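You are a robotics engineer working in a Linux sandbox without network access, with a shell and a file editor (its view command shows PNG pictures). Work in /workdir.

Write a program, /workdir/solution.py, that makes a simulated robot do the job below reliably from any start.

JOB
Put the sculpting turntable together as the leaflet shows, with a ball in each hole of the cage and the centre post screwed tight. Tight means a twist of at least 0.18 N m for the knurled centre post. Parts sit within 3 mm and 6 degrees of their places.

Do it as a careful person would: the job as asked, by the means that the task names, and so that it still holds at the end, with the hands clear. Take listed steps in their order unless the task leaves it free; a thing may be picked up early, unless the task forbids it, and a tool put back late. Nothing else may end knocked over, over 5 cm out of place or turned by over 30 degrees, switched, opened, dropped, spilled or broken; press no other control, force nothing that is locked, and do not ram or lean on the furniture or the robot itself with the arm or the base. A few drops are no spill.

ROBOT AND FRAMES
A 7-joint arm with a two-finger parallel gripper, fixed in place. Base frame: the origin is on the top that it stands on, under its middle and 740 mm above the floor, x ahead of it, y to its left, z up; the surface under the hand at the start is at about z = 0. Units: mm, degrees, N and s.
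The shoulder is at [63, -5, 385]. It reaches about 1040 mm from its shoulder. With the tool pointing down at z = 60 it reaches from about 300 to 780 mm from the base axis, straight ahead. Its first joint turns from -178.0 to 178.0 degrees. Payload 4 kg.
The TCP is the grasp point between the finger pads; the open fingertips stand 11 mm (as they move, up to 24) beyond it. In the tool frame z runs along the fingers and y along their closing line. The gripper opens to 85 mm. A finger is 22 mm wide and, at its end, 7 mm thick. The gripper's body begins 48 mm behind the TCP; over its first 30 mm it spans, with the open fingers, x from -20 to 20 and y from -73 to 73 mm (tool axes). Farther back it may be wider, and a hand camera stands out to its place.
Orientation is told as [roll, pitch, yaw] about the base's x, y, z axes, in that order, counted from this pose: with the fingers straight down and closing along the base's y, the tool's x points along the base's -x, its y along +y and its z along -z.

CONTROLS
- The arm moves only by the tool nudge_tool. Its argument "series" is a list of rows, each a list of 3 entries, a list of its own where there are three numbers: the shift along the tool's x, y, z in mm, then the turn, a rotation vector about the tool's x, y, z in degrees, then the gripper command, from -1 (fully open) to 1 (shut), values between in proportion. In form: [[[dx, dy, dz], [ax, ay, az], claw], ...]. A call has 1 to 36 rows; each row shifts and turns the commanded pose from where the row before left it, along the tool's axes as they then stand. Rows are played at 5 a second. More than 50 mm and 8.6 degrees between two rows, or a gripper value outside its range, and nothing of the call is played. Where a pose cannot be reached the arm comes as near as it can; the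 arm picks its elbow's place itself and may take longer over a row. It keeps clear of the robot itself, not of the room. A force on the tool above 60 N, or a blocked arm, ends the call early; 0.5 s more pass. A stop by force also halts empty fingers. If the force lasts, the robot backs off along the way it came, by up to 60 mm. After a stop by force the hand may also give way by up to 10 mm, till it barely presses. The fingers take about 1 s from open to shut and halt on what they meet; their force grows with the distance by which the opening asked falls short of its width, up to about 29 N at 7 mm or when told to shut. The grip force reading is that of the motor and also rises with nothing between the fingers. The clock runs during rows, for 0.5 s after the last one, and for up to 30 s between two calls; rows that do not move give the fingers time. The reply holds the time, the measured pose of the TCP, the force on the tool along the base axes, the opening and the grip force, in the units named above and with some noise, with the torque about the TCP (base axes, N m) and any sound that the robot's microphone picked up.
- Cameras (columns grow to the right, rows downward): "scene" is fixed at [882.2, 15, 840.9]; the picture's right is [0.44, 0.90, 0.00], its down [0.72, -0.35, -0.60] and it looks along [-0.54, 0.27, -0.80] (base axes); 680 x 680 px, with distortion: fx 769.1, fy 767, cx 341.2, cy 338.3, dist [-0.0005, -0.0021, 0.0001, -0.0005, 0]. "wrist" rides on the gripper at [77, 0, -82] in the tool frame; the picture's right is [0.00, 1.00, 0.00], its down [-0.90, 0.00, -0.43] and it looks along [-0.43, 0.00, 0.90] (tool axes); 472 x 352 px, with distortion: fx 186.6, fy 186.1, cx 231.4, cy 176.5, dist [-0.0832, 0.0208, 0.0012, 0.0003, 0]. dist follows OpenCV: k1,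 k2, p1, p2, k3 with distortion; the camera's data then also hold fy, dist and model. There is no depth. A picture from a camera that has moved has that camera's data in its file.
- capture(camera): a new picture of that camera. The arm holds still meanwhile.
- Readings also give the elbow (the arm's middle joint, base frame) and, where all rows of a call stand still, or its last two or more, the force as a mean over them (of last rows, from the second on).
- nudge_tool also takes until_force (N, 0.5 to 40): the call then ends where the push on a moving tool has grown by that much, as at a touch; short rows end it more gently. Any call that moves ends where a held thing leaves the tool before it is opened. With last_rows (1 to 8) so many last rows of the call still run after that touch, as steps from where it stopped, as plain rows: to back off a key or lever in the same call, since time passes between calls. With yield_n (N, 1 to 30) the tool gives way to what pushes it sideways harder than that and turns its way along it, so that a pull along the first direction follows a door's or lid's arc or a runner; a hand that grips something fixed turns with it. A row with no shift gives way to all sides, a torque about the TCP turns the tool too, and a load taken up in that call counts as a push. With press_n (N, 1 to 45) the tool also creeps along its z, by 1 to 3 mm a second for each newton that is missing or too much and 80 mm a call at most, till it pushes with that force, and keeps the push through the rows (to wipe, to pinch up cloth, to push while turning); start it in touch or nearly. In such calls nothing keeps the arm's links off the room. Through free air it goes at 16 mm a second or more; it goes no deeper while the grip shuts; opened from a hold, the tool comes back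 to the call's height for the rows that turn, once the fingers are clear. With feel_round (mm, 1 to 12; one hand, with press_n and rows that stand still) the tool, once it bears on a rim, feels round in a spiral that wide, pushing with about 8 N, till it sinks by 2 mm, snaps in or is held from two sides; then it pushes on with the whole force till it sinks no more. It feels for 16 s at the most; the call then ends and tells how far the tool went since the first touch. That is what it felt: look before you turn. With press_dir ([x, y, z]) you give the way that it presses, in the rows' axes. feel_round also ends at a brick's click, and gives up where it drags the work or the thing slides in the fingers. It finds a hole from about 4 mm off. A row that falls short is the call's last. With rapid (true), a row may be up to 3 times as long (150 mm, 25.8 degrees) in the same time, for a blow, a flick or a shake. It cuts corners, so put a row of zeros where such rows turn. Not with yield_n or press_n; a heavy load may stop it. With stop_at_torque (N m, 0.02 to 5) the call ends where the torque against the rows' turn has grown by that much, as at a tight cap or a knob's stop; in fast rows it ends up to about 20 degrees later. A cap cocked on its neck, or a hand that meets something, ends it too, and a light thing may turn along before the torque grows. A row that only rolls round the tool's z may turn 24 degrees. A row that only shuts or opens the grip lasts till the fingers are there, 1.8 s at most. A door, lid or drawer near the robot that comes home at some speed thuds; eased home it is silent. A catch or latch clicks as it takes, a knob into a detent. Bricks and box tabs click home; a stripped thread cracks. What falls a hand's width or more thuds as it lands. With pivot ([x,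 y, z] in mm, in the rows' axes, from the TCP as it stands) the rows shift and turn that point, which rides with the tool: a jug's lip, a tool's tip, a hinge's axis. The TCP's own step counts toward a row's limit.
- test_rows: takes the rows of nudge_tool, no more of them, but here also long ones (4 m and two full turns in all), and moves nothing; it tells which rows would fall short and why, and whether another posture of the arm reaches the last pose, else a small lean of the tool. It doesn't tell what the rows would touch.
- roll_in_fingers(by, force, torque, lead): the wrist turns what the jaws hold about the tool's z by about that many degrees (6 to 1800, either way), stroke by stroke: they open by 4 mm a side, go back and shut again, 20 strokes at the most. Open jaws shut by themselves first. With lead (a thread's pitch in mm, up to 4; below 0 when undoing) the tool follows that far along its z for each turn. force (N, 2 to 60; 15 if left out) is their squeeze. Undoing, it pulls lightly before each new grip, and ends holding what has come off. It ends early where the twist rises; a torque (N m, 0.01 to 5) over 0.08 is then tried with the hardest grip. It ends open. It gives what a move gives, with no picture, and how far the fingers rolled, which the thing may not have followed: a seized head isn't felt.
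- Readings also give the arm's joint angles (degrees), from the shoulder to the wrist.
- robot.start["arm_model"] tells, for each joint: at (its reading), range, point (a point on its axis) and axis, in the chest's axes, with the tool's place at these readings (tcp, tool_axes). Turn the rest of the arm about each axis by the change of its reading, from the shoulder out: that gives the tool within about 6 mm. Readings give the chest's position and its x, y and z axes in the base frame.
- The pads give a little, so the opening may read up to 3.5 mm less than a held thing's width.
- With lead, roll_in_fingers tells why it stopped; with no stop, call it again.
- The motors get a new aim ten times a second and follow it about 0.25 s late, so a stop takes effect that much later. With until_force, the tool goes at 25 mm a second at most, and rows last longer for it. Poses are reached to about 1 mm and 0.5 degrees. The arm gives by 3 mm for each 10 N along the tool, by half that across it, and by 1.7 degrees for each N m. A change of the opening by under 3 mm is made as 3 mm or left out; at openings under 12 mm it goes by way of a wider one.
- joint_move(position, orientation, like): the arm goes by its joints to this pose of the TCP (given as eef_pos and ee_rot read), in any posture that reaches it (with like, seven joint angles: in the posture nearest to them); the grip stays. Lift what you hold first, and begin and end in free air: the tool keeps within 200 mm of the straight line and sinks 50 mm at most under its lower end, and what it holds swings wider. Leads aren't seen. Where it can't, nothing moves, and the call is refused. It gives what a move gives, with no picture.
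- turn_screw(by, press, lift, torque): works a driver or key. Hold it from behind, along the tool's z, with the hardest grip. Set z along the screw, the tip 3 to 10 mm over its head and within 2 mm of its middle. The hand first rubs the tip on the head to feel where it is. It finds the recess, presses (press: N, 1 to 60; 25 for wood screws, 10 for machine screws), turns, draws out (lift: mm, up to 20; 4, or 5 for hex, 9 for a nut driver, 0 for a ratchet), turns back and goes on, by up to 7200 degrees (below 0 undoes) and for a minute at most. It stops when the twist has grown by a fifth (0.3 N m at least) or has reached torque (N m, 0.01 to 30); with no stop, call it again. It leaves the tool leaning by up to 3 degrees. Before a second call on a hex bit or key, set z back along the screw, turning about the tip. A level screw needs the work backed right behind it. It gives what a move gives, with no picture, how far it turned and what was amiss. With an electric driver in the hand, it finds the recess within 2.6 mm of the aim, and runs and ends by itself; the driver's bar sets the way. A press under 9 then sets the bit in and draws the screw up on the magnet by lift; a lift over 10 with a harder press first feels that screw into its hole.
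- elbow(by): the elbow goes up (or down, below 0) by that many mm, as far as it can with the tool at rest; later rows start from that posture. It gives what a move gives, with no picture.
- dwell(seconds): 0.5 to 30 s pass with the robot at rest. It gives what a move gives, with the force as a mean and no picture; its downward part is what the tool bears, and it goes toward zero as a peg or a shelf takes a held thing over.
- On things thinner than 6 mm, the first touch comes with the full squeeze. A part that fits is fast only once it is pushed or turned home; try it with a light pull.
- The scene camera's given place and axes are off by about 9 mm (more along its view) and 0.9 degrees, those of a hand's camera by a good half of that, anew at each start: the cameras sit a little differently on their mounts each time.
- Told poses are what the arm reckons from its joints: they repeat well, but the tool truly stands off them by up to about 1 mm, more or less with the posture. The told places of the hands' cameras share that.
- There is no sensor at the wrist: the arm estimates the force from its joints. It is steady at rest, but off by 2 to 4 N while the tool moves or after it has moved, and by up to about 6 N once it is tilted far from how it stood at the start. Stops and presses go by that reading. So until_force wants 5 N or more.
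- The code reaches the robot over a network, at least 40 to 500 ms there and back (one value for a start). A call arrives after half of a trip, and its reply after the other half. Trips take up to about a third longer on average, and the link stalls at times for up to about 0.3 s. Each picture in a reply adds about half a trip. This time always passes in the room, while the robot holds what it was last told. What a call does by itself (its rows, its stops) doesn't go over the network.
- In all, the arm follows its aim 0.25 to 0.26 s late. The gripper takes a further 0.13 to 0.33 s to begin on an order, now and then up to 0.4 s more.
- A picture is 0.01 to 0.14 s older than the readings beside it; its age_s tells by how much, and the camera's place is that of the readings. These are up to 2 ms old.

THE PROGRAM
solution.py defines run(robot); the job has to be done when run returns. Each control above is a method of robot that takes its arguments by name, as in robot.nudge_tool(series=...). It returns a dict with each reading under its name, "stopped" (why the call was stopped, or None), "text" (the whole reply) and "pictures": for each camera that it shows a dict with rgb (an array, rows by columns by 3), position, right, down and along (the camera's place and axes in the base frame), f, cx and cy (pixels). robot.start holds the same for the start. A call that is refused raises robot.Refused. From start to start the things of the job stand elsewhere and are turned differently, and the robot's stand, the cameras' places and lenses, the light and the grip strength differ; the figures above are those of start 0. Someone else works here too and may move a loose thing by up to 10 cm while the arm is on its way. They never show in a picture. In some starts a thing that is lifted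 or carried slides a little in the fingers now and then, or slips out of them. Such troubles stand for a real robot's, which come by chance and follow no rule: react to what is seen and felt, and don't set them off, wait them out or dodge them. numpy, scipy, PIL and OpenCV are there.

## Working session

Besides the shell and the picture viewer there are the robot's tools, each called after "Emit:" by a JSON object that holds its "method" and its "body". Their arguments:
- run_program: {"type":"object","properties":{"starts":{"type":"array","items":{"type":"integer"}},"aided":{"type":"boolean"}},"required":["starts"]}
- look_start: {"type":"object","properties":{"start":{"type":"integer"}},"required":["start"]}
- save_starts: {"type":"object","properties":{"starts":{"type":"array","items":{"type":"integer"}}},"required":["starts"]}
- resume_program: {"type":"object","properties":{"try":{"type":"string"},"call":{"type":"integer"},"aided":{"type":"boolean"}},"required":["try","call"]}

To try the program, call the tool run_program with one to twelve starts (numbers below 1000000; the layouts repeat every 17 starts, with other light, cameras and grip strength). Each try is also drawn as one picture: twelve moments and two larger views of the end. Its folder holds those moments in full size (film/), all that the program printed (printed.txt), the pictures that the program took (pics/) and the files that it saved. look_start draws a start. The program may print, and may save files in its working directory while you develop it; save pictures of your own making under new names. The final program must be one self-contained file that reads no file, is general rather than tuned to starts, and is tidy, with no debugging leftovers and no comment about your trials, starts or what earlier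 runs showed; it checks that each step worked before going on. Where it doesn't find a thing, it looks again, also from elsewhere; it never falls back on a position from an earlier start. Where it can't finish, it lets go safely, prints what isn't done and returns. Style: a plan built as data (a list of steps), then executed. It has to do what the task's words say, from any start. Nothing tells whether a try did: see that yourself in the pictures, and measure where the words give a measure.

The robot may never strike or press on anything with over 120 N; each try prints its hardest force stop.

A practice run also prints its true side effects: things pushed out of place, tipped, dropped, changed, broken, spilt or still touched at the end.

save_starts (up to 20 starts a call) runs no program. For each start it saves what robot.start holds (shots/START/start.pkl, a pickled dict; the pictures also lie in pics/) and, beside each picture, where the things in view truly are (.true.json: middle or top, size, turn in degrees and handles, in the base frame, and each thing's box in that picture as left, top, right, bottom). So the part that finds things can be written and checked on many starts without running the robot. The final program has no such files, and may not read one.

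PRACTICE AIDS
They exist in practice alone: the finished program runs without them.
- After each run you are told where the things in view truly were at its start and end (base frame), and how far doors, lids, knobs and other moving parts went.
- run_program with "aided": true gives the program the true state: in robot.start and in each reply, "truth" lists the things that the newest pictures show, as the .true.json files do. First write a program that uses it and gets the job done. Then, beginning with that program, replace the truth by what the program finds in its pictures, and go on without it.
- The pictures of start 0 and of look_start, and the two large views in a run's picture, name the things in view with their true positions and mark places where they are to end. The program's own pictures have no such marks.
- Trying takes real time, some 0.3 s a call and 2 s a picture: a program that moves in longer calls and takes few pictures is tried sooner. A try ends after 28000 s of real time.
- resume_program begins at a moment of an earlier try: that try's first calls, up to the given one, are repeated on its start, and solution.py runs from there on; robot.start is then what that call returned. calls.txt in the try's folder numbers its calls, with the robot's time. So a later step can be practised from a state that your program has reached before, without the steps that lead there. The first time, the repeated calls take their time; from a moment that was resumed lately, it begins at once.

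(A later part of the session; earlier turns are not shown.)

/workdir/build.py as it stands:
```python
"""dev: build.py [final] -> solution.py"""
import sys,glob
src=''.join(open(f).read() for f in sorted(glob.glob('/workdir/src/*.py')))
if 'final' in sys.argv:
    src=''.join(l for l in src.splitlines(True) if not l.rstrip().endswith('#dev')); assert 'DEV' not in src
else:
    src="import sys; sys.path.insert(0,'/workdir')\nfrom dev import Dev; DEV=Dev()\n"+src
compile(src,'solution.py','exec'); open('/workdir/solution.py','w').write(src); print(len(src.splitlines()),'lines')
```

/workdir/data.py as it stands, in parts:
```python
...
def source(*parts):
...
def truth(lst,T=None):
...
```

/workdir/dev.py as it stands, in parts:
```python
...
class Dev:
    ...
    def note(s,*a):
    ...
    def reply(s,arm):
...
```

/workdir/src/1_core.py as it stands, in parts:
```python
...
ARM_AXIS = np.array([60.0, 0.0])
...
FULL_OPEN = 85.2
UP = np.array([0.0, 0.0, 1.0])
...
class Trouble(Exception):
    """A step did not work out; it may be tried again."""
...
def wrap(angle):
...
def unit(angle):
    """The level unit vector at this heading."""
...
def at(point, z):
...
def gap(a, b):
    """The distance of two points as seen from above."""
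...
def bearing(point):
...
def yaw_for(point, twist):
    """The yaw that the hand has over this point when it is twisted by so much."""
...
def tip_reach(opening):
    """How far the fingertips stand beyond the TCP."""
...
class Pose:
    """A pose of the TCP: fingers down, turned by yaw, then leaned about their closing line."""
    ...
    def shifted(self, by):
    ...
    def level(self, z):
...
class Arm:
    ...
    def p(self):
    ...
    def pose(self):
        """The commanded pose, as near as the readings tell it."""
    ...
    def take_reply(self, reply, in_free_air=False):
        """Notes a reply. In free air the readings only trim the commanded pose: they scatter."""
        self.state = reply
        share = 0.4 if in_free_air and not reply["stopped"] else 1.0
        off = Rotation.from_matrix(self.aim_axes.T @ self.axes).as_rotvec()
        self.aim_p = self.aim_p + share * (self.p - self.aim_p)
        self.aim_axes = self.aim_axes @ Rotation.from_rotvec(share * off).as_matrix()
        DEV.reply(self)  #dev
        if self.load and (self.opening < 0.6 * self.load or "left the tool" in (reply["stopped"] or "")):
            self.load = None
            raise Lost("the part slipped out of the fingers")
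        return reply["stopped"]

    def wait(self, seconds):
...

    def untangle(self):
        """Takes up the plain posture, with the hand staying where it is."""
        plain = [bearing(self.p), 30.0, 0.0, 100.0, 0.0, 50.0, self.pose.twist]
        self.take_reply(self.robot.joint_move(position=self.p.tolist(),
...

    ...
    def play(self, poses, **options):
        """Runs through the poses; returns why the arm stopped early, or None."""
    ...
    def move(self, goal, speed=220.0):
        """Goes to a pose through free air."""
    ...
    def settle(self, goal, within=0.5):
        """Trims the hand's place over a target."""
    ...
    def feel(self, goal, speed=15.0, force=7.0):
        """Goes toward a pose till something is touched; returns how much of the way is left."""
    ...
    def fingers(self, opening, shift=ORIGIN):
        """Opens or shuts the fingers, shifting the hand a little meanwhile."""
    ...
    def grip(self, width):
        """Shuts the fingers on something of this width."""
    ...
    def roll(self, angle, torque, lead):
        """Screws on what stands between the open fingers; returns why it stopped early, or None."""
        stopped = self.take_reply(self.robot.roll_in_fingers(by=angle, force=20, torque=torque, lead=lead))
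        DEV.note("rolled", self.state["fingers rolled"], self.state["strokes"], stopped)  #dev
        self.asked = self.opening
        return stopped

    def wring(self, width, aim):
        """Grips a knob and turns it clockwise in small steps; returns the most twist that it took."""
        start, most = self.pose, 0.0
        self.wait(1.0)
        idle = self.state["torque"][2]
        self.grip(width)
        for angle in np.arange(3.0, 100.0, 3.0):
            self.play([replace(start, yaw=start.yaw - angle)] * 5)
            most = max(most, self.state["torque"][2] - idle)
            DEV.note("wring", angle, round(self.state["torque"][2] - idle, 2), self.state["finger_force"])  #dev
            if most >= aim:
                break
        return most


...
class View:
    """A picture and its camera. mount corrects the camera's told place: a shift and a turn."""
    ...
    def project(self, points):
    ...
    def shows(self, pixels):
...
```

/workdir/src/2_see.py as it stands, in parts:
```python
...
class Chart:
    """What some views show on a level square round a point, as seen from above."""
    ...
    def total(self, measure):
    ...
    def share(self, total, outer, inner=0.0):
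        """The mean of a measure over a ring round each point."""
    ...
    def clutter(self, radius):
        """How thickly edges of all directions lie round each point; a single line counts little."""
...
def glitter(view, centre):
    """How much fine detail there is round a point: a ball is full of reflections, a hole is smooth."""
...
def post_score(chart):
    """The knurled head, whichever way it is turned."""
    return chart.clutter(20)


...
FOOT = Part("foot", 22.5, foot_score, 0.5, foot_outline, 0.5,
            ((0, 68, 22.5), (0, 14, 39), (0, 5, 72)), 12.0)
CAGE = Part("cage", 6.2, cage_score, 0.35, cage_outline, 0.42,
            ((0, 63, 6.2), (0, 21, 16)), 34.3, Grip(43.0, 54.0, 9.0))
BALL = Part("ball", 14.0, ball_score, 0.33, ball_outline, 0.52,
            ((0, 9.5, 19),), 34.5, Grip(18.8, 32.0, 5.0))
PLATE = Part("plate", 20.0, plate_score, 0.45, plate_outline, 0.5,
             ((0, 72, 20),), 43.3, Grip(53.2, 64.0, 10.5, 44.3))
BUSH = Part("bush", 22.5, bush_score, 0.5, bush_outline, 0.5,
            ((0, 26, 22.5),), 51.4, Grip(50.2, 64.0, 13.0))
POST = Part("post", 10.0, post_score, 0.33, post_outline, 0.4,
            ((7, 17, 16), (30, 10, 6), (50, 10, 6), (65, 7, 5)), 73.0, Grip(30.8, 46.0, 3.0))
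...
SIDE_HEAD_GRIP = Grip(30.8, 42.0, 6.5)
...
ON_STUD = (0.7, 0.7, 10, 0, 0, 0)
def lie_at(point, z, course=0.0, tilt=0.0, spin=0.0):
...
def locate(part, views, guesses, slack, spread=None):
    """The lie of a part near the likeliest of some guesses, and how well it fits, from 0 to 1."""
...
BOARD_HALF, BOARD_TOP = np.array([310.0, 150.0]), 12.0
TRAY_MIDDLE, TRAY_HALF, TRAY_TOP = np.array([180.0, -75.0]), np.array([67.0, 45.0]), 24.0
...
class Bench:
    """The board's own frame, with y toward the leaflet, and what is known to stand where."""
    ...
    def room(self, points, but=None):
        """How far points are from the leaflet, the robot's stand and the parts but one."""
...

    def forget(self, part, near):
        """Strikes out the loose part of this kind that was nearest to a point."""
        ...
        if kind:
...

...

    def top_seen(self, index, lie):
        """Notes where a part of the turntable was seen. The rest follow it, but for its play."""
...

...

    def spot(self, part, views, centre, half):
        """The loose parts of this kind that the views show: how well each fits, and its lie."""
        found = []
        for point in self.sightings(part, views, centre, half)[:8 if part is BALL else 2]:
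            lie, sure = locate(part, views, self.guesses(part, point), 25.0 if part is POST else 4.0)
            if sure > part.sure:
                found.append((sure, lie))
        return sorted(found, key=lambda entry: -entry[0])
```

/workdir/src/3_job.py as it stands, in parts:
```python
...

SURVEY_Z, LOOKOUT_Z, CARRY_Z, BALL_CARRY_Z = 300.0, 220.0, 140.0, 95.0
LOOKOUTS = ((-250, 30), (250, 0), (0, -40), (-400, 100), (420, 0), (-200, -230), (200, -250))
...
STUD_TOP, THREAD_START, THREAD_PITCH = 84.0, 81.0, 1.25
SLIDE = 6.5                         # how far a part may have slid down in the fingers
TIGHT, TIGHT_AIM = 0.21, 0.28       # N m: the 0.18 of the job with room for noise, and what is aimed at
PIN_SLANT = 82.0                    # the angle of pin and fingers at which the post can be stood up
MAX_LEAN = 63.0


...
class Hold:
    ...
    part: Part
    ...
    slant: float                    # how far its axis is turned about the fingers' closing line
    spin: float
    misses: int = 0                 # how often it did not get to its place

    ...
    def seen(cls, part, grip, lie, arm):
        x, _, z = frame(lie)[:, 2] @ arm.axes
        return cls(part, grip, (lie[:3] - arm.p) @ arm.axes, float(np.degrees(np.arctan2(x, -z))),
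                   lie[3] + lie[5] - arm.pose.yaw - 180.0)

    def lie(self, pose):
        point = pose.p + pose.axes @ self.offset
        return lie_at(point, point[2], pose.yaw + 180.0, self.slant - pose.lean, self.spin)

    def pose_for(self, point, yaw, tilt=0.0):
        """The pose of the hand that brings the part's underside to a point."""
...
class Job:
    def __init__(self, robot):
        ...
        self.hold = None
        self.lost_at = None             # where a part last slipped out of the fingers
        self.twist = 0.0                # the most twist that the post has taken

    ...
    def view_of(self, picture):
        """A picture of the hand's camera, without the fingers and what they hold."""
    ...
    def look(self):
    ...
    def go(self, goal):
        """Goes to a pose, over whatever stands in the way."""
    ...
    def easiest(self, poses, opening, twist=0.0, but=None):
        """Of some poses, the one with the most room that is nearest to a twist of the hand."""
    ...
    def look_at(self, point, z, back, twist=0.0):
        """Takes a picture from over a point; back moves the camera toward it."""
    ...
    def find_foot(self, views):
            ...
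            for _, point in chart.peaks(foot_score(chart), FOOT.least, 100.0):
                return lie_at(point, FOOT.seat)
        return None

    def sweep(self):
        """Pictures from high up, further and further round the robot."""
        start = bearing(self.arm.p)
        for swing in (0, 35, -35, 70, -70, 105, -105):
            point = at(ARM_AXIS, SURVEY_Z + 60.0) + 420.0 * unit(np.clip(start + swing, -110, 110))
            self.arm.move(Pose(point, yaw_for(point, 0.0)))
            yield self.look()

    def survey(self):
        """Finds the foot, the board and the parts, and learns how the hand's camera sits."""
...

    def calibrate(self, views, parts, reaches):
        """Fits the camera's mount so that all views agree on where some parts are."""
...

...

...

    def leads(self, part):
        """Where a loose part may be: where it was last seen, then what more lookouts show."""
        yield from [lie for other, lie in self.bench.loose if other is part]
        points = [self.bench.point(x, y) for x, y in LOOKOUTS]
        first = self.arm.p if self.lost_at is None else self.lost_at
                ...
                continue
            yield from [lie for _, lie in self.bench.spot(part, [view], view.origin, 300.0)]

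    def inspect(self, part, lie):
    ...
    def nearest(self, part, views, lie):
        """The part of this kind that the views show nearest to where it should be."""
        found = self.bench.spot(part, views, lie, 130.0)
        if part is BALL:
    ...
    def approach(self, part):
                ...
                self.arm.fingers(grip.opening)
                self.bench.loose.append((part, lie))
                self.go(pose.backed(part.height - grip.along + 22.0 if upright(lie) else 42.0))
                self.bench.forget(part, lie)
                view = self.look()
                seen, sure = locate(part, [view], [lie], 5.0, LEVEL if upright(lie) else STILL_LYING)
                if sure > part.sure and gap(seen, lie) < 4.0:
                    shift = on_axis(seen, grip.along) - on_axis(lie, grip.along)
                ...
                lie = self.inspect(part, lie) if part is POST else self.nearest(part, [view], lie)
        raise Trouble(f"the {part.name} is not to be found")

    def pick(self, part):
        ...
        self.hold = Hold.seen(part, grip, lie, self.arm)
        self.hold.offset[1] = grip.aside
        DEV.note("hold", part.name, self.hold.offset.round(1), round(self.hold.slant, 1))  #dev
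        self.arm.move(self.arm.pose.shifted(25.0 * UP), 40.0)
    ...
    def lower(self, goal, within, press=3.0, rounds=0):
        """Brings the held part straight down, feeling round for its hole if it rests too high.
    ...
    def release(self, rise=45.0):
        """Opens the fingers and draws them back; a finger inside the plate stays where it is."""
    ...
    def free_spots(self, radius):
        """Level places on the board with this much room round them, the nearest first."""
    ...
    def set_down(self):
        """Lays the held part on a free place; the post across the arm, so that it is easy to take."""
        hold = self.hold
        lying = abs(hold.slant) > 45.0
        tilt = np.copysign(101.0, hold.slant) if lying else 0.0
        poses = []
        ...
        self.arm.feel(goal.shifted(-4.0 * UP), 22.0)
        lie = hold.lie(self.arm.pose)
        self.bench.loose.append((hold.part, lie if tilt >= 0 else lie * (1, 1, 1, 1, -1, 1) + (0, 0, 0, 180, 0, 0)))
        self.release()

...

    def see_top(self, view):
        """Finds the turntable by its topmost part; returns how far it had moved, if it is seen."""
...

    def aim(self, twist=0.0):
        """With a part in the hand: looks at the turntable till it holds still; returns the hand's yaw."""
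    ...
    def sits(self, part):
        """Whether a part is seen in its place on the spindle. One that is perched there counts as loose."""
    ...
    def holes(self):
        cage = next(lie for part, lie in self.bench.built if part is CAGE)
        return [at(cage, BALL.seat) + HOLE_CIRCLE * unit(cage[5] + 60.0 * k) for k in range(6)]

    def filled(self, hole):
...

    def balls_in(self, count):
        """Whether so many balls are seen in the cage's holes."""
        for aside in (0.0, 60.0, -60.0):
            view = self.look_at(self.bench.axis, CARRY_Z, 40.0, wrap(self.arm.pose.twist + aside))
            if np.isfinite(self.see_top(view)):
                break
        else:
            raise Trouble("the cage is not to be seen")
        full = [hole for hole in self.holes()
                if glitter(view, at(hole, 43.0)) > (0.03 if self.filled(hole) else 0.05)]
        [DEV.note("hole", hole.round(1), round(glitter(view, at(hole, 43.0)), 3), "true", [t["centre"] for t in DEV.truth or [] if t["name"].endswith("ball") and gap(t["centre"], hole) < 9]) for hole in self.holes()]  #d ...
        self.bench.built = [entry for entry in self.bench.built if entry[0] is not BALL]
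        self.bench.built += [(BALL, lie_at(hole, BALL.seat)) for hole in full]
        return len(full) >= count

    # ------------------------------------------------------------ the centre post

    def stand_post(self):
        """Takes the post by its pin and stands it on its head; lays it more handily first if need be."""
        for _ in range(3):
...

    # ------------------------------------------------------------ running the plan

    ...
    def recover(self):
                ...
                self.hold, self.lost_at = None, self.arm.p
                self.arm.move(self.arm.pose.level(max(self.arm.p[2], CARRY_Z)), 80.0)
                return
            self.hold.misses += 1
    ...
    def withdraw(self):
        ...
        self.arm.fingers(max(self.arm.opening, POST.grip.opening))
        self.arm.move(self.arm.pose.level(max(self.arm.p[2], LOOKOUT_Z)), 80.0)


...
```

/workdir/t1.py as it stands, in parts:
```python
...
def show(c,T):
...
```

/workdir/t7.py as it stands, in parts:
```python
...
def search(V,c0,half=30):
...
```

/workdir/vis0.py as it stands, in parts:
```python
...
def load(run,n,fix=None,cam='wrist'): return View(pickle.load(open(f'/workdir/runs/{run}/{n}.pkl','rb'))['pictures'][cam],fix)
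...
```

View /workdir/pics/a.png

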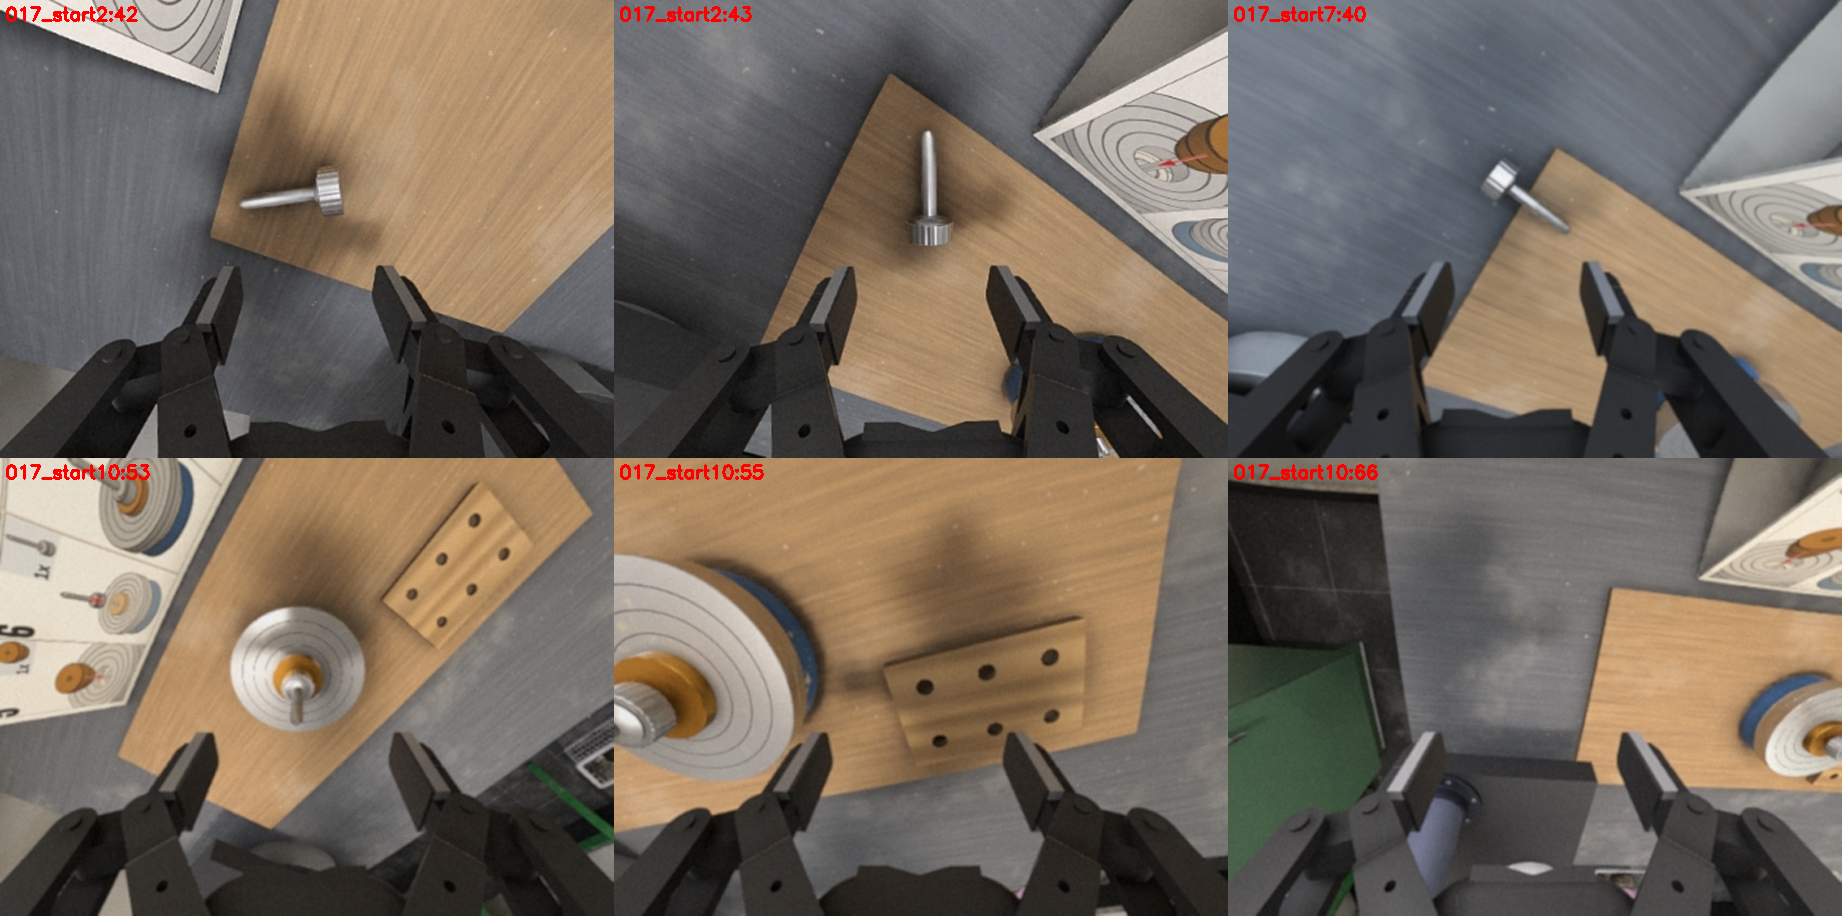

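```bash
cd /workdir; cat > t14.py <<'EOF'
import re,sys
from data import *
from multiprocessing import Pool
ns=source('1','2'); globals().update(ns); DEV.quiet=True
def one(d):
    out=[]; step=None; L=open(d+'/moves.txt').readlines()
    b=[l for l in L if l.startswith('board')]
    if not b: return out
    R=[pickle.load(open(f'{d}/v{k:03d}_look.pkl','rb')) for k in range(1,13)]
    mount=R[-1]['mount']; foot=np.array(truth(R[5]['truth'])['foot']['centre'],float)
    B=Bench([View(r['pic'],mount,r['hand']) for r in R[:4]],lie_at(foot,12))
    for l in L:
        if l.startswith('=='): step=l
        if l.startswith('view'):
            k=int(l.split()[1])
            if not (k in(9,10,11) or 'centre post' in step): continue
            r=pickle.load(open(f'{d}/v{k:03d}_look.pkl','rb')); T=truth(r['truth'])
            v=View(r['pic'],mount,r['hand'])
            if r['hand'][2]<40 and r['hand'][0][2]>60: continue
            ch=Chart([v],at(v.origin,22.),300. if v.origin[2]>250 else 150.,1.5)
            B.loose=[(P,lie_at(T[n]['centre'],12)) for n,P in (('cage',CAGE),('plate',PLATE),('bush',BUSH)) if n in T]+[(BALL,lie_at(c,21)) for c in T['balls']]
            free=B.room(ch.points*(1,1,0),POST)>22
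            a=ch.clutter(20)*free; bare=1-ch.share(ch.total(woodiness),7)
            c=np.array(T['post']['centre'],float) if 'post' in T else np.array([9e3,0,0])
            near=np.linalg.norm((ch.points-c)[...,:2],axis=-1)<55
            ok=c[2]<65 and v.shows(v.project(c[None]))[0]
            out.append((d[5:],k,ok,*[ (s*m).max() for s in (a,a*bare) for m in (near,~near)]))
    return out
if __name__=='__main__':
    O=sum(Pool(6).map(one,sorted(glob.glob('runs/01[57]_start*'))),[])
    pickle.dump(O,open('/tmp/t14.pkl','wb'))
    t=np.array([o[3:] for o in O if o[2]]); f=np.array([o[3:] for o in O])
    print('true old',np.sort(t[:,0])[:25].round(2)); print('true new',np.sort(t[:,2])[:25].round(2),len(t))
    print('false old',np.sort(f[:,1])[-45:].round(2)); print('false new',np.sort(f[:,3])[-45:].round(2),len(f))
    print([ (o[0],o[1],round(o[3],2),round(o[5],2)) for o in O if o[2] and o[5]<0.33])
    print([ (o[0],o[1],round(o[6],2)) for o in O if o[6]>0.3])
EOF
nproc; time python3 t14.py
```

```text
2
true old [-0.   -0.   -0.    0.    0.02  0.02  0.05  0.16  0.17  0.21  0.22  0.27  0.39  0.42  0.46  0.48  0.49  0.49  0.5   0.5   0.5   0.51  0.51  0.51  0.51]
true new [-0.   -0.   -0.   -0.    0.    0.   -0.   -0.    0.04  0.13  0.18  0.22  0.33  0.34  0.38  0.39  0.42  0.43  0.44  0.46  0.48  0.48  0.49  0.49  0.49] 98
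false old [0.42 0.42 0.42 0.43 0.43 0.43 0.43 0.43 0.43 0.43 0.44 0.44 0.44 0.44 0.45 0.45 0.45 0.45 0.45 0.45 0.46 0.47 0.47 0.47 0.48 0.49 0.49 0.49 0.5  0.5  0.5  0.5  0.5  0.5  0.51 0.52 0.53 0.54 0.56 0.56 0.56 0.57 0.57 0.59 0.59]
false new [0.31 0.31 0.32 0.32 0.32 0.32 0.32 0.32 0.32 0.32 0.32 0.33 0.33 0.33 0.33 0.33 0.33 0.33 0.33 0.34 0.34 0.34 0.34 0.34 0.35 0.36 0.36 0.36 0.37 0.39 0.4  0.4  0.4  0.4  0.4  0.41 0.41 0.41 0.42 0.43 0.48 0.49 0.5  0.52 0.57] 180
[('015_start0', 11, np.float64(0.17), np.float64(0.13)), ('015_start14', 11, np.float64(0.27), np.float64(0.22)), ('015_start14', 49, np.float64(0.22), np.float64(0.18)), ('015_start14', 52, np.float64(0.02), np.float64(-0.0)), ('015_start3', 11, np.float64(0.05), np.float64(0.04)), ('015_start5', 11, np.float64(0.0), np.float64(0.0)), ('015_start8', 11, np.float64(0.21), np.float64(-0.0)), ('015_start9', 11, np.float64(0.49), np.float64(0.33)), ('017_start10', 11, np.float64(0.02), np.float64(0.0)), ('017_start4', 11, np.float64(-0.0), np.float64(-0.0)), ('017_start5', 11, np.float64(-0.0), np.float64(-0.0)), ('017_start6', 11, np.float64(-0.0), np.float64(-0.0)), ('017_start8', 11, np.float64(0.16), np.float64(-0.0))]
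[('015_start0', 55, np.float64(0.52)), ('015_start14', 41, np.float64(0.32)), ('015_start14', 42, np.float64(0.35)), ('015_start14', 45, np.float64(0.33)), ('015_start14', 46, np.float64(0.34)), ('015_start14', 47, np.float64(0.4)), ('015_start14', 48, np.float64(0.36)), ('015_start14', 50, np.float64(0.31)), ('015_start14', 52, np.float64(0.32)), ('015_start14', 63, np.float64(0.3)), ('015_start15', 59, np.float64(0.34)), ('015_start2', 51, np.float64(0.34)), ('015_start3', 10, np.float64(0.32)), ('015_start3', 48, np.float64(0.33)), ('015_start3', 50, np.float64(0.49)), ('015_start9', 57, np.float64(0.31)), ('015_start9', 59, np.float64(0.42)), ('017_start10', 48, np.float64(0.31)), ('017_start10', 50, np.float64(0.4)), ('017_start10', 51, np.float64(0.32)), ('017_start10', 55, np.float64(0.33)), ('017_start10', 58, np.float64(0.32)), ('017_start10', 63, np.float64(0.31)), ('017_start10', 64, np.float64(0.31)), ('017_start10', 65, np.float64(0.31)), ('017_start10', 66, np.float64(0.41)), ('017_start10', 68, np.float64(0.33)), ('017_start10', 72, np.float64(0.33)), ('017_start10', 75, np.float64(0.32)), ('017_start10', 78, np.float64(0.31)), ('017_start10', 79, np.float64(0.3)), ('017_start10', 80, np.float64(0.31)), ('017_start10', 81, np.float64(0.4)), ('017_start10', 82, np.float64(0.43)), ('017_start10', 83, np.float64(0.5)), ('017_start10', 84, np.float64(0.31)), ('017_start10', 85, np.float64(0.33)), ('017_start15', 49, np.float64(0.31)), ('017_start15', 51, np.float64(0.36)), ('017_start15', 52, np.float64(0.37)), ('017_start2', 10, np.float64(0.3)), ('017_start2', 55, np.float64(0.32)), ('017_start2', 57, np.float64(0.4)), ('017_start2', 58, np.float64(0.31)), ('017_start4', 10, np.float64(0.3)), ('017_start4', 43, np.float64(0.33)), ('017_start4', 50, np.float64(0.4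)), ('017_start4', 51, np.float64(0.34)), ('017_start5', 47, np.float64(0.41)), ('017_start6', 41, np.float64(0.31)), ('017_start6', 42, np.float64(0.32)), ('017_start6', 60, np.float64(0.3)), ('017_start6', 67, np.float64(0.3)), ('017_start6', 69, np.float64(0.41)), ('017_start6', 70, np.float64(0.32)), ('017_start7', 48, np.float64(0.31)), ('017_start7', 50, np.float64(0.57)), ('017_start7', 51, np.float64(0.48)), ('017_start7', 52, np.float64(0.36)), ('017_start8', 9, np.float64(0.33)), ('017_start8', 50, np.float64(0.39)), ('017_start8', 51, np.float64(0.34))]
real	0m17.418s
user	0m30.733s
sys	0m2.145s
```

```bash
cd /workdir; cat > /tmp/ed.py <<'EOF'
import re
def sub(f,a,b):
    s=open(f).read(); assert s.count(a)==1,(f,a,s.count(a)); open(f,'w').write(s.replace(a,b))
C,S,J='src/1_core.py','src/2_see.py','src/3_job.py'
sub(C,'''    def wring(self, width, aim):
        """Grips a knob and turns it clockwise in small steps; returns the most twist that it took."""
        start, most = self.pose, 0.0
        self.wait(1.0)
        idle = self.state["torque"][2]
        self.grip(width)
        for angle in np.arange(3.0, 100.0, 3.0):
            self.play([replace(start, yaw=start.yaw - angle)] * 5)
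            most = max(most, self.state["torque"][2] - idle)
            DEV.note("wring", angle, round(self.state["torque"][2] - idle, 2), self.state["finger_force"])  #dev
            if most >= aim:
                break
        return most
''','''    def wring(self, width, aim, enough):
        """Grips a knob and turns it clockwise in small steps; returns the most twist that it took.

        A twist the other way, as the knurls slip through the pads, undoes what was gained.
        """
        start, most = self.pose, 0.0
        self.wait(1.0)
        idle = self.state["torque"][2]
        self.grip(width)
        for angle in np.arange(3.0, 100.0, 3.0):
            self.play([replace(start, yaw=start.yaw - angle)] * 5)
            twist = self.state["torque"][2] - idle
            most = max(most, twist) if twist > -0.1 else 0.0
            DEV.note("wring", angle, round(twist, 2), self.state["finger_force"])  #dev
            if most >= (aim if angle < 50.0 else enough):
                break
        return most
''')
sub(C,'''        if self.load and (self.opening < 0.6 * self.load or "left the tool" in (reply["stopped"] or "")):
''','''        fallen = "left the tool" in (reply["stopped"] or "")
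        if self.load and (fallen or self.opening < 0.6 * self.load):
''')
sub(C,'''        stopped = self.take_reply(self.robot.roll_in_fingers(by=angle, force=20, torque=torque, lead=lead))
''','''        reply = self.robot.roll_in_fingers(by=angle, force=20.0, torque=torque, lead=lead)
        stopped = self.take_reply(reply)
''')
sub(S,'''    """The knurled head, whichever way it is turned."""
    return chart.clutter(20)
''','''    """The knurled steel head, whichever way it is turned."""
    return chart.clutter(20) * (1.0 - chart.share(chart.total(woodiness), 7))
''')
sub(S,'post_score, 0.33, post_outline','post_score, 0.3, post_outline')
sub(S,'''    def forget(self, part, near):''','''    def lies(self, part):
        """Where loose parts of this kind were last seen."""
        return [lie for other, lie in self.loose if other is part]

    def forget(self, part, near):''')
sub(S,'''    def spot(self, part, views, centre, half):
        """The loose parts of this kind that the views show: how well each fits, and its lie."""
''','''    def spot(self, part, views, centre, half, strictness=1.0):
        """The loose parts of this kind that the views show: how well each fits, and its lie."""
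''')
sub(S,'''            if sure > part.sure:
                found.append((sure, lie))''','''            if sure > strictness * part.sure:
                found.append((sure, lie))''')

# Hold without spin
sub(J,'''    spin: float
    misses''','''    misses''')
sub(J,'''        return cls(part, grip, (lie[:3] - arm.p) @ arm.axes, float(np.degrees(np.arctan2(x, -z))),
                   lie[3] + lie[5] - arm.pose.yaw - 180.0)

    def lie(self, pose):
        point = pose.p + pose.axes @ self.offset
        return lie_at(point, point[2], pose.yaw + 180.0, self.slant - pose.lean, self.spin)
''','''        offset = (lie[:3] - arm.p) @ arm.axes
        offset[1] = grip.aside
        return cls(part, grip, offset, float(np.degrees(np.arctan2(x, -z))))

    @property
    def upright(self):
        return abs(self.slant) < 45.0

    def lie(self, pose):
        point, tilt = pose.p + pose.axes @ self.offset, self.slant - pose.lean
        return lie_at(point, point[2], pose.yaw + 180.0 * (tilt > 0), abs(tilt))
''')
sub(J,'''        self.hold.offset[1] = grip.aside
''','')
sub(J,'''        self.lost_at = None             # where a part last slipped out of the fingers
''','''        self.overviews = self.sweep()
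        self.lost_at = None             # where a part last went missing
        self.blanks = []                # where the fingers reached for a part in vain
        self.strictness = 1.0           # eased when a whole search finds nothing
''')
sub(J,'''        """Pictures from high up, further and further round the robot."""
        start = bearing(self.arm.p)
        for swing in (0, 35, -35, 70, -70, 105, -105):
            point = at(ARM_AXIS, SURVEY_Z + 60.0) + 420.0 * unit(np.clip(start + swing, -110, 110))
            self.arm.move(Pose(point, yaw_for(point, 0.0)))
            yield self.look()
''','''        """The pictures of the start, then more from high up, further and further round the robot."""
        pictures, start = self.robot.start["pictures"], bearing(self.arm.p)
        yield from [View(pictures["scene"]), self.view_of(pictures["wrist"])]
        for swing in (0, 35, -35, 70, -70, 105, -105):
            point = at(ARM_AXIS, SURVEY_Z + 60.0) + 420.0 * unit(np.clip(start + swing, -110, 110))
            self.rise(SURVEY_Z)
            self.arm.move(Pose(point, yaw_for(point, 0.0)))
            yield self.look()
''')
sub(J,'''    def untangle(self):
        """Puts the arm's''','''    def rise(self, z):
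        self.arm.move(self.arm.pose.level(max(self.arm.p[2], z)), 80.0)

    def untangle(self):
        """Puts the arm's''')
s=open(J).read()
a=s.index('    def survey(self):'); b=s.index('    def calibrate(self')
s=s[:a]+'''    def circle_foot(self):
        """Pictures of the foot from four sides, high up and then low down; returns them and its lie."""
        foot, views = self.find_foot(self.overviews), []
        self.rise(SURVEY_Z + 10.0)
        side = np.copysign(1.0, self.arm.state["joint angles"][6])
        for z, twists in ((SURVEY_Z, (120, 40, -40, -120)), (CARRY_Z - 10.0, (-120, -40, 40, 120))):
            for twist in twists:
                yaw = yaw_for(foot, side * twist)
                self.arm.move(Pose(at(foot, z) + 30.0 * unit(yaw), yaw))
                views.append(self.look())
                if z == SURVEY_Z:
                    foot = self.find_foot(views[-1:])
        return views, foot

    def take_stock(self, views):
        """Notes the loose parts that the views show; of balls, those on the tray."""
        for part, count in ((CAGE, 1), (PLATE, 1), (BUSH, 1), (BALL, 6), (POST, 1)):
            found = [entry for view in views for entry in self.bench.spot(part, [view], view.origin, 260.0)]
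            kept = []
            for _, lie in sorted(found, key=lambda entry: -entry[0]):
                if all(gap(lie, other) > 25.0 for other in kept) and (part is not BALL or lie[2] > BOARD_TOP):
                    kept.append(lie)
            self.bench.loose += [(part, lie) for lie in kept[:count]]

    def survey(self):
        """Finds the foot, the board and the parts, and learns how the hand's camera sits."""
        views, foot = self.circle_foot()
        (_, foot), = self.calibrate(views, [(FOOT, foot)], (14, 9, 5, 3, 2))
        self.bench = bench = Bench(views[:4], foot)
        lookouts = [self.look_at(bench.point(x, y), LOOKOUT_Z, 20.0) for x, y in LOOKOUTS[:3]]
        self.take_stock(lookouts)
        discs = bench.built + [entry for entry in bench.loose if entry[0] in (CAGE, PLATE, BUSH)]
        bench.built = self.calibrate(views + lookouts, discs, (4, 2.5, 1.5, 1.5))[:1]

'''+s[b:]
open(J,'w').write(s)
sub(J,'''                return lie_at(point, FOOT.seat)
        return None
''','''                return lie_at(point, FOOT.seat)
        raise Trouble("the foot is not in sight")
''')
sub(J,'''    def leads(self, part):
        """Where a loose part may be: where it was last seen, then what more lookouts show."""
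        yield from [lie for other, lie in self.bench.loose if other is part]
''','''    def search(self, part):
        """Where a loose part may be: where it was last seen, then what more lookouts show."""
        yield from self.bench.lies(part)
''')
sub(J,'''            yield from [lie for _, lie in self.bench.spot(part, [view], view.origin, 300.0)]
''','''            yield from [lie for _, lie in self.bench.spot(part, [view], view.origin, 300.0, self.strictness)]

    def leads(self, part):
        """What a search finds; places where the fingers have twice reached in vain come last."""
        doubtful = []
        for lie in self.search(part):
            if sum(gap(lie, blank) < 15.0 for blank in self.blanks) < 2:
                yield lie
            else:
                doubtful.append(lie)
        yield from doubtful
''')
sub(J,"found = self.bench.spot(part, views, lie, 130.0)","found = self.bench.spot(part, views, lie, 130.0, self.strictness)")
sub(J,'''                if sure > part.sure and gap(seen, lie) < 4.0:''','''                if sure > self.strictness * part.sure and gap(seen, lie) < 4.0:''')
sub(J,'''        raise Trouble(f"the {part.name} is not to be found")''','''        self.strictness = max(0.85 * self.strictness, 0.7)
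        raise Trouble(f"the {part.name} is not to be found")''')
sub(J,'''            self.bench.loose.append((part, lie))
            raise
''','''            self.bench.loose.append((part, lie))
            self.blanks.append(lie)
            raise
        self.blanks, self.strictness, self.lost_at = [], 1.0, None
''')
sub(J,'''        lying = abs(hold.slant) > 45.0
''','''        lying = not hold.upright
''')
sub(J,'''        lie = hold.lie(self.arm.pose)
        self.bench.loose.append((hold.part, lie if tilt >= 0 else lie * (1, 1, 1, 1, -1, 1) + (0, 0, 0, 180, 0, 0)))
''','''        self.bench.loose.append((hold.part, hold.lie(self.arm.pose)))
''')
s=open(J).read()
a=s.index('    def see_top(self, view):'); b=s.index('    def aim(self')
s=s[:a]+'''    def see_top(self, view, by=(FOOT, CAGE, PLATE, BUSH)):
        """Finds the turntable by the topmost of some parts; returns how far it had moved, if seen."""
        built = self.bench.built
        index = max(k for k, (part, _) in enumerate(built) if part in by)
        part, old = built[index]
        spins = np.arange(-28.0, 29.0, 4.0) if part is CAGE else [0.0]
        lie, sure = locate(part, [view], [old + (0, 0, 0, 0, 0, spin) for spin in spins], 110.0)
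        if sure < part.sure:
            return np.inf
        self.bench.top_seen(index, lie)
        return gap(lie, old)

'''+s[b:]
a=s.index('    def balls_in(self'); b=s.index('    # ------------------------------------------------------------ the centre post')
s=s[:a]+'''    def balls_in(self, count):
        """Whether so many balls are seen in the cage's holes. A surprise is looked at from more sides."""
        expected = np.array([self.filled(hole) for hole in self.holes()])
        glitters, full = [], None
        for aside in (0.0, 60.0, -120.0):
            view = self.look_at(self.bench.axis, CARRY_Z, 40.0, wrap(self.arm.pose.twist + aside))
            if np.isfinite(self.see_top(view)):
                glitters.append([glitter(view, at(hole, 43.0)) for hole in self.holes()])
                [DEV.note("hole", hole.round(1), round(glitter(view, at(hole, 43.0)), 3), "true", [t["centre"] for t in DEV.truth or [] if t["name"].endswith("ball") and gap(t["centre"], hole) < 9]) for hole in self.holes()]  #dev
                full = np.mean(glitters, 0) > np.where(expected, 0.026, 0.036)
                if (full == expected).all():
                    break
        if full is None:
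            raise Trouble("the cage is not to be seen")
        self.bench.take_out(BALL)
        self.bench.built += [(BALL, lie_at(hole, BALL.seat)) for hole in np.array(self.holes())[full]]
        return full.sum() >= count

'''+s[b:]
a=s.index('    def stand_post(self'); b=s.index('    # ------------------------------------------------------------ running the plan')
s=s[:a]+'''    def take_post_to_stand(self):
        """Takes the post so that it can be stood up; lays it more handily first if need be."""
        for _ in range(3):
            if not self.hold:
                self.pick(POST)
            by_pin = self.hold.grip is not SIDE_HEAD_GRIP
            if self.hold.upright or (by_pin and 0.0 < self.hold.slant < MAX_LEAN + SELF_RIGHTING):
                return
            self.set_down()
        raise Trouble("the post could not be taken by its pin")

    def stand_post(self):
        """Stands the post on its head, on the empty tray if there is room."""
        self.take_post_to_stand()
        if self.hold.upright:
            self.set_down()
            return
        tilt = max(self.hold.slant - MAX_LEAN, 0.0)
        lift = POST.radius * np.sin(np.radians(tilt)) * UP
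        poses = [self.hold.pose_for(point + lift, yaw, tilt)
                 for point in [self.bench.point(*TRAY_MIDDLE)] + self.free_spots(30.0)
                 for yaw in yaw_for(point, np.array([50.0, 70.0, -50.0]))]
        goal = self.easiest(poses, self.hold.grip.opening, 50.0)
        place = self.hold.lie(goal)[:3] - lift
        self.go(goal.shifted(25.0 * UP))
        self.arm.feel(goal.shifted(-12.0 * UP), 12.0, 6.0)
        self.release(55.0)
        self.bench.loose.append((POST, lie_at(place, place[2])))

    def post_stands(self):
        """Whether the post is seen standing where it was put."""
        for lie in filter(upright, self.bench.lies(POST)):
            seen, sure = locate(POST, [self.look_at(lie, CARRY_Z, 20.0)], [lie], 20.0)
            self.bench.forget(POST, lie)
            if sure > POST.sure:
                self.bench.loose.append((POST, seen))
                return True
            self.lost_at = lie[:3]
        return False

    def start_post(self):
        """Takes the post by its head, sets it on the stud and turns it till the thread holds it."""
        if not self.hold:
            self.pick(POST)
        if not self.hold.upright:
            self.stand_post()
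            self.pick(POST)
        hold, yaw = self.hold, self.aim(110.0)
        above = hold.pose_for(at(self.bench.axis, STUD_TOP + 10.0), yaw)
        self.go(above)
        self.lower(hold.pose_for(at(self.bench.axis, THREAD_START), yaw), 1.5, 4.0, min(hold.misses, 1))
        centre = hold.lie(self.arm.pose)
        self.arm.play([hold.pose_for(centre, yaw - 20.0 * k) for k in range(1, 11)], press_n=5.0)
        if self.arm.feel(self.arm.pose.shifted(7.0 * UP), 6.0, 8.0) < 3.0:
            self.arm.move(self.arm.pose.level(above.p[2]), 20.0)
            raise Trouble("the thread did not take")
        self.release(OVER_POST_Z - self.arm.p[2])

    def post_on_stud(self):
        """Whether the post is seen standing on the stud; notes how high."""
        bench = self.bench
        bench.take_out(POST)
        bench.built.append((POST, lie_at(bench.axis, THREAD_START)))
        self.arm.fingers(FULL_OPEN)
        for twist in (self.arm.pose.twist, 70.0, 0.0, -70.0):
            view = self.look_at(bench.axis, OVER_POST_Z, -40.0, twist)
            self.see_top(view, by=(PLATE,))
            guesses = [lie_at(bench.placed(PLATE), z) for z in np.linspace(POST.seat, THREAD_START, 3)]
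            lie, sure = locate(POST, [view], guesses, 1.0, ON_STUD)
            if sure > 0.45:
                bench.built[-1] = (POST, lie)
                return True
        bench.take_out(POST)
        return False

    def tighten_post(self):
        """Rolls the post down the stud till the twist rises, then pulls it tight."""
        def by_head(point, z):
            return Pose(at(point, z + 4.0 + tip_reach(POST.grip.width)), yaw_for(point, 70.0))

        lie = self.bench.placed(POST)
        grasp = by_head(lie, np.clip(lie[2], POST.seat, THREAD_START - 1.0))
        self.arm.fingers(POST.grip.opening)
        self.go(grasp.level(OVER_POST_Z))
        self.arm.settle(grasp.shifted(25.0 * UP))
        if self.arm.feel(grasp) < 3.0:
            for _ in range(4):
                if self.arm.roll(900.0, TIGHT, THREAD_PITCH):
                    break
            self.arm.fingers(POST.grip.opening)
            self.arm.move(by_head(self.arm.p, POST.seat))
            self.twist = self.arm.wring(POST.grip.width, TIGHT_AIM, TIGHT)
            self.arm.fingers(POST.grip.opening)
        self.rise(OVER_POST_Z)

    def post_tight(self):
        print(f"The post took a twist of {self.twist:.2f} N m.")
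        seated = self.post_on_stud() and self.bench.placed(POST)[2] < POST.seat + 4.0
        return seated and self.twist >= TIGHT

'''+s[b:]
open(J,'w').write(s)
sub(J,'''        cage = next(lie for part, lie in self.bench.built if part is CAGE)
''','''        cage = self.bench.placed(CAGE)
''')
sub(S,'''    def top_seen(self, index, lie):''','''    def placed(self, part):
        """The lie of a part of the turntable."""
        for other, lie in self.built:
            if other is part:
                return lie
        raise Trouble(f"the {part.name} is not in its place")

    def take_out(self, part):
        self.built = [entry for entry in self.built if entry[0] is not part]

    def top_seen(self, index, lie):''')
sub(J,'''SURVEY_Z, LOOKOUT_Z, CARRY_Z, BALL_CARRY_Z = 300.0, 220.0, 140.0, 95.0''','''SURVEY_Z, LOOKOUT_Z, OVER_POST_Z, CARRY_Z, BALL_CARRY_Z = 300.0, 220.0, 195.0, 140.0, 95.0''')
sub(J,'''TIGHT, TIGHT_AIM = 0.21, 0.28 ''','''TIGHT, TIGHT_AIM = 0.22, 0.28 ''')
sub(J,'''MAX_LEAN = 63.0
''','''MAX_LEAN = 63.0                     # how far the hand can lean close to the board
SELF_RIGHTING = 27.0                # the tilt from which the post settles on its head
''')
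sub(J,'''                self.arm.move(self.arm.pose.level(max(self.arm.p[2], CARRY_Z)), 80.0)
''','''                self.rise(CARRY_Z)
''')
sub(J,'''        self.arm.move(self.arm.pose.level(max(self.arm.p[2], LOOKOUT_Z)), 80.0)
''','''        self.rise(LOOKOUT_Z)
''')
EOF
cp -r src /tmp/src_bak; python3 /tmp/ed.py && python3 build.py && awk 'length>105 && !/#dev$/ {print FILENAME": "FNR": "length}' src/*.py
```

```text
1494 lines
src/2_see.py: 432: 106
src/2_see.py: 482: 106
src/3_job.py: 92: 109
src/3_job.py: 126: 106
src/3_job.py: 178: 108
src/3_job.py: 181: 110
src/3_job.py: 198: 108
src/3_job.py: 224: 109
src/3_job.py: 271: 106
src/3_job.py: 273: 109
src/3_job.py: 349: 111
src/3_job.py: 383: 106
src/3_job.py: 403: 108
src/3_job.py: 408: 111
src/3_job.py: 409: 116
src/3_job.py: 449: 106
src/3_job.py: 625: 106
```

```bash
cd /workdir; awk 'length>100 && !/#dev$/ {print FILENAME":"FNR": "$0}' src/*.py
```

```text
src/1_core.py:327:         pad = [(11, half, tip), (11, half + 8, tip), (11, half, tip - 38), (11, half + 16, tip - 38)]
src/2_see.py:105:     offset = offsets[inner + 2] + 0.125 * (before - after) / np.minimum(before - 2 * peak + after, -1e-6)
src/2_see.py:134:         change = least_squares(lambda c: np.concatenate(misses(c) + [0.5 * c]), change, bounds=(-1, 1),
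src/2_see.py:188:     radius = np.interp(along, (HEAD_HEIGHT, 14.0, 60.0, 70.0), (HEAD_RADIUS, 4.6, 4.6, 2.5))[:, None]
src/2_see.py:191:     pieces = [(np.outer(along, UP) + radius * (sign * side + out * radius / far), np.outer(~hidden, UP))
src/2_see.py:202:     """How much fine detail there is round a point: a ball is full of reflections, a hole is smooth."""
src/2_see.py:213:     blue = chart.share(chart.total(lambda image: np.clip((-warmth(image) - 0.1) / 0.15, 0, 1)), 72, 58)
src/2_see.py:419:         stand = np.maximum((np.abs(points[..., :2] - STAND_MIDDLE) - STAND_HALF).max(-1), z - STAND_TOP)
src/2_see.py:432:         return np.minimum(self.room(points, but), points[:, 2] - self.ground(points, 4.0)) - spheres[:, 3]
src/2_see.py:477:                 for course in np.arange(0.0, 360.0, 7.5)] + [lie_at(point, level) for level in levels]
src/2_see.py:482:         levels = {BALL: (-2.5 + TRAY_TOP, BOARD_TOP, 0.0), POST: (BOARD_TOP,)}.get(part, (BOARD_TOP, 0.0))
src/2_see.py:488:                 free &= (self.ground(points, 6.0) >= level) & (self.ground(points, -6.0) <= level + 3.0)
src/2_see.py:502:             lie, sure = locate(part, views, self.guesses(part, point), 25.0 if part is POST else 4.0)
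src/3_job.py:10: TIGHT, TIGHT_AIM = 0.22, 0.28       # N m: the 0.18 of the job with room for noise, and what is aimed at
src/3_job.py:92:         if gap(here.p, goal.p) < 15.0 and abs(wrap(here.yaw - goal.yaw)) + abs(here.lean - goal.lean) < 15.0:
src/3_job.py:126:             return tight + abs(pose.twist - twist) / 90.0 + rank / len(poses) / 4.0 + abs(pose.lean) / 5.0
src/3_job.py:152:         """The pictures of the start, then more from high up, further and further round the robot."""
src/3_job.py:162:         """Pictures of the foot from four sides, high up and then low down; returns them and its lie."""
src/3_job.py:178:             found = [entry for view in views for entry in self.bench.spot(part, [view], view.origin, 260.0)]
src/3_job.py:181:                 if all(gap(lie, other) > 25.0 for other in kept) and (part is not BALL or lie[2] > BOARD_TOP):
src/3_job.py:198:             return joined(*[drawn(part, lie, eye) for (part, _), lie in zip(parts, figures.reshape(-1, 6))])
src/3_job.py:224:             yield from [lie for _, lie in self.bench.spot(part, [view], view.origin, 300.0, self.strictness)]
src/3_job.py:259:                 poses.append(pose.shifted(-grip.aside * pose.axes[:, 1]).backed(tip_reach(grip.width)))
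src/3_job.py:263:         """By the pin with a leaning hand, ready to be stood up; failing that, from straight above."""
src/3_job.py:271:                     pose = Pose(on_axis(lie, grip.along), yaw, lean).backed(tip_reach(grip.width) - depth)
src/3_job.py:273:                                for back, opening in ((0, grip.width), (0, grip.opening), (45, grip.opening)))
src/3_job.py:279:         """Brings the open fingers over a part; returns its lie, the grip and the pose to take it in."""
src/3_job.py:293:                 seen, sure = locate(part, [view], [lie], 5.0, LEVEL if upright(lie) else STILL_LYING)
src/3_job.py:349:                   and self.bench.ground(point, radius) == self.bench.ground(point, -0.7 * radius) == BOARD_TOP]
src/3_job.py:353:         """Lays the held part on a free place; the post across the arm, so that it is easy to take."""
src/3_job.py:371:         """Finds the turntable by the topmost of some parts; returns how far it had moved, if seen."""
src/3_job.py:383:         """With a part in the hand: looks at the turntable till it holds still; returns the hand's yaw."""
src/3_job.py:386:             if self.see_top(self.look_at(self.bench.axis, CARRY_Z, back + further, twist + aside)) < 4.0:
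src/3_job.py:403:         """Whether a part is seen in its place on the spindle. One that is perched there counts as loose."""
src/3_job.py:408:             lie, sure = locate(part, [view], [lie_at(self.bench.axis, part.seat, spin=s) for s in spins], 20.0)
src/3_job.py:409:             raised, surer = locate(part, [view], [lie + (0, 0, rise, 0, 0, 0) for rise in (0, 6, 12)], 12.0, RAISED)
src/3_job.py:449:         """Whether so many balls are seen in the cage's holes. A surprise is looked at from more sides."""
src/3_job.py:463:         self.bench.built += [(BALL, lie_at(hole, BALL.seat)) for hole in np.array(self.holes())[full]]
src/3_job.py:518:         self.lower(hold.pose_for(at(self.bench.axis, THREAD_START), yaw), 1.5, 4.0, min(hold.misses, 1))
src/3_job.py:535:             guesses = [lie_at(bench.placed(PLATE), z) for z in np.linspace(POST.seat, THREAD_START, 3)]
src/3_job.py:625:     *[Step(f"ball {count} into the cage", Job.add_ball, Job.balls_in, (count,)) for count in range(1, 7)],
```

```bash
cd /workdir; python3 build.py final
```

```text
1477 lines
```

Emit:
{"method": "run_program", "body": {"starts": [28,29], "aided": false}}

```text
start 28: the program ran to its end; ended at 681 s after 317 calls; force stops 0; side effects: none; picture: runs/018_start28/film.png
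truly, at the start (base frame, mm): white ball cage middle [245.0, 273.0, 20.0], turned 0.0 degrees; steel ball middle [565.0, 218.0, 31.0], turned 0.0 degrees; steel ball middle [610.0, 218.0, 31.0], turned 0.0 degrees; steel ball middle [655.0, 218.0, 31.0], turned 0.0 degrees; steel ball middle [565.0, 268.0, 31.0], turned 0.0 degrees; steel ball middle [610.0, 268.0, 31.0], turned 0.0 degrees; steel ball middle [655.0, 268.0, 31.0], turned 0.0 degrees; aluminium turntable plate middle [635.0, 383.0, 22.0], turned 0.0 degrees; bronze bush middle [234.0, 423.0, 23.0], turned 67.0 degrees; knurled centre post middle [100.0, 400.0, 11.0], turned 178.0 degrees; blue turntable foot middle [430.0, 318.0, 48.0], turned 0.0 degrees; turntable parts board middle [430.0, 318.0, 12.0], turned 0.0 degrees; turntable leaflet middle [430.0, 585.0, 133.0], turned 0.0 degrees
truly, at the end (base frame, mm): aluminium turntable plate middle [430.0, 318.0, 53.0], turned 7.0 degrees; bronze bush middle [430.0, 319.0, 62.0], turned 40.0 degrees; knurled centre post middle [430.0, 318.0, 108.0], turned -121.0 degrees; blue turntable foot middle [430.0, 318.0, 48.0], turned 0.0 degrees; turntable parts board middle [430.0, 318.0, 12.0], turned 0.0 degrees; turntable leaflet middle [430.0, 585.0, 133.0], turned 0.0 degrees
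The post took a twist of 0.39 N m.
The turntable is put together.

start 29: the program ran to its end; ended at 727 s after 286 calls; force stops 0; side effects: none; picture: runs/018_start29/film.png
truly, at the start (base frame, mm): white ball cage middle [195.0, 273.0, 20.0], turned 0.0 degrees; steel ball middle [515.0, 218.0, 31.0], turned 0.0 degrees; steel ball middle [560.0, 218.0, 31.0], turned 0.0 degrees; steel ball middle [605.0, 218.0, 31.0], turned 0.0 degrees; steel ball middle [515.0, 268.0, 31.0], turned 0.0 degrees; steel ball middle [560.0, 268.0, 31.0], turned 0.0 degrees; steel ball middle [605.0, 268.0, 31.0], turned 0.0 degrees; aluminium turntable plate middle [585.0, 383.0, 22.0], turned 0.0 degrees; bronze bush middle [261.0, 408.0, 23.0], turned -80.0 degrees; knurled centre post middle [68.0, 439.0, 17.0], turned -157.0 degrees; blue turntable foot middle [380.0, 318.0, 48.0], turned 0.0 degrees; turntable leaflet middle [441.0, 583.0, 133.0], turned 1.0 degrees; turntable parts board middle [380.0, 318.0, 12.0], turned 0.0 degrees
truly, at the end (base frame, mm): aluminium turntable plate middle [381.0, 319.0, 53.0], turned 9.0 degrees; bronze bush middle [381.0, 319.0, 62.0], turned -143.0 degrees; knurled centre post middle [380.0, 319.0, 108.0], turned 18.0 degrees; blue turntable foot middle [380.0, 319.0, 48.0], turned 0.0 degrees; turntable parts board middle [380.0, 318.0, 12.0], turned 0.0 degrees; turntable leaflet middle [441.0, 583.0, 133.0], turned 1.0 degrees
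The post took a twist of 0.30 N m.
The turntable is put together.
```

```bash
cd /workdir; ls runs | tail -4; cat runs/018_start28/printed.txt runs/018_start29/printed.txt; grep -c DEV solution.py; cp -r src src_018
```

```text
017_start7
017_start8
018_start28
018_start29
The post took a twist of 0.39 N m.
The turntable is put together.
The post took a twist of 0.30 N m.
The turntable is put together.
0
```

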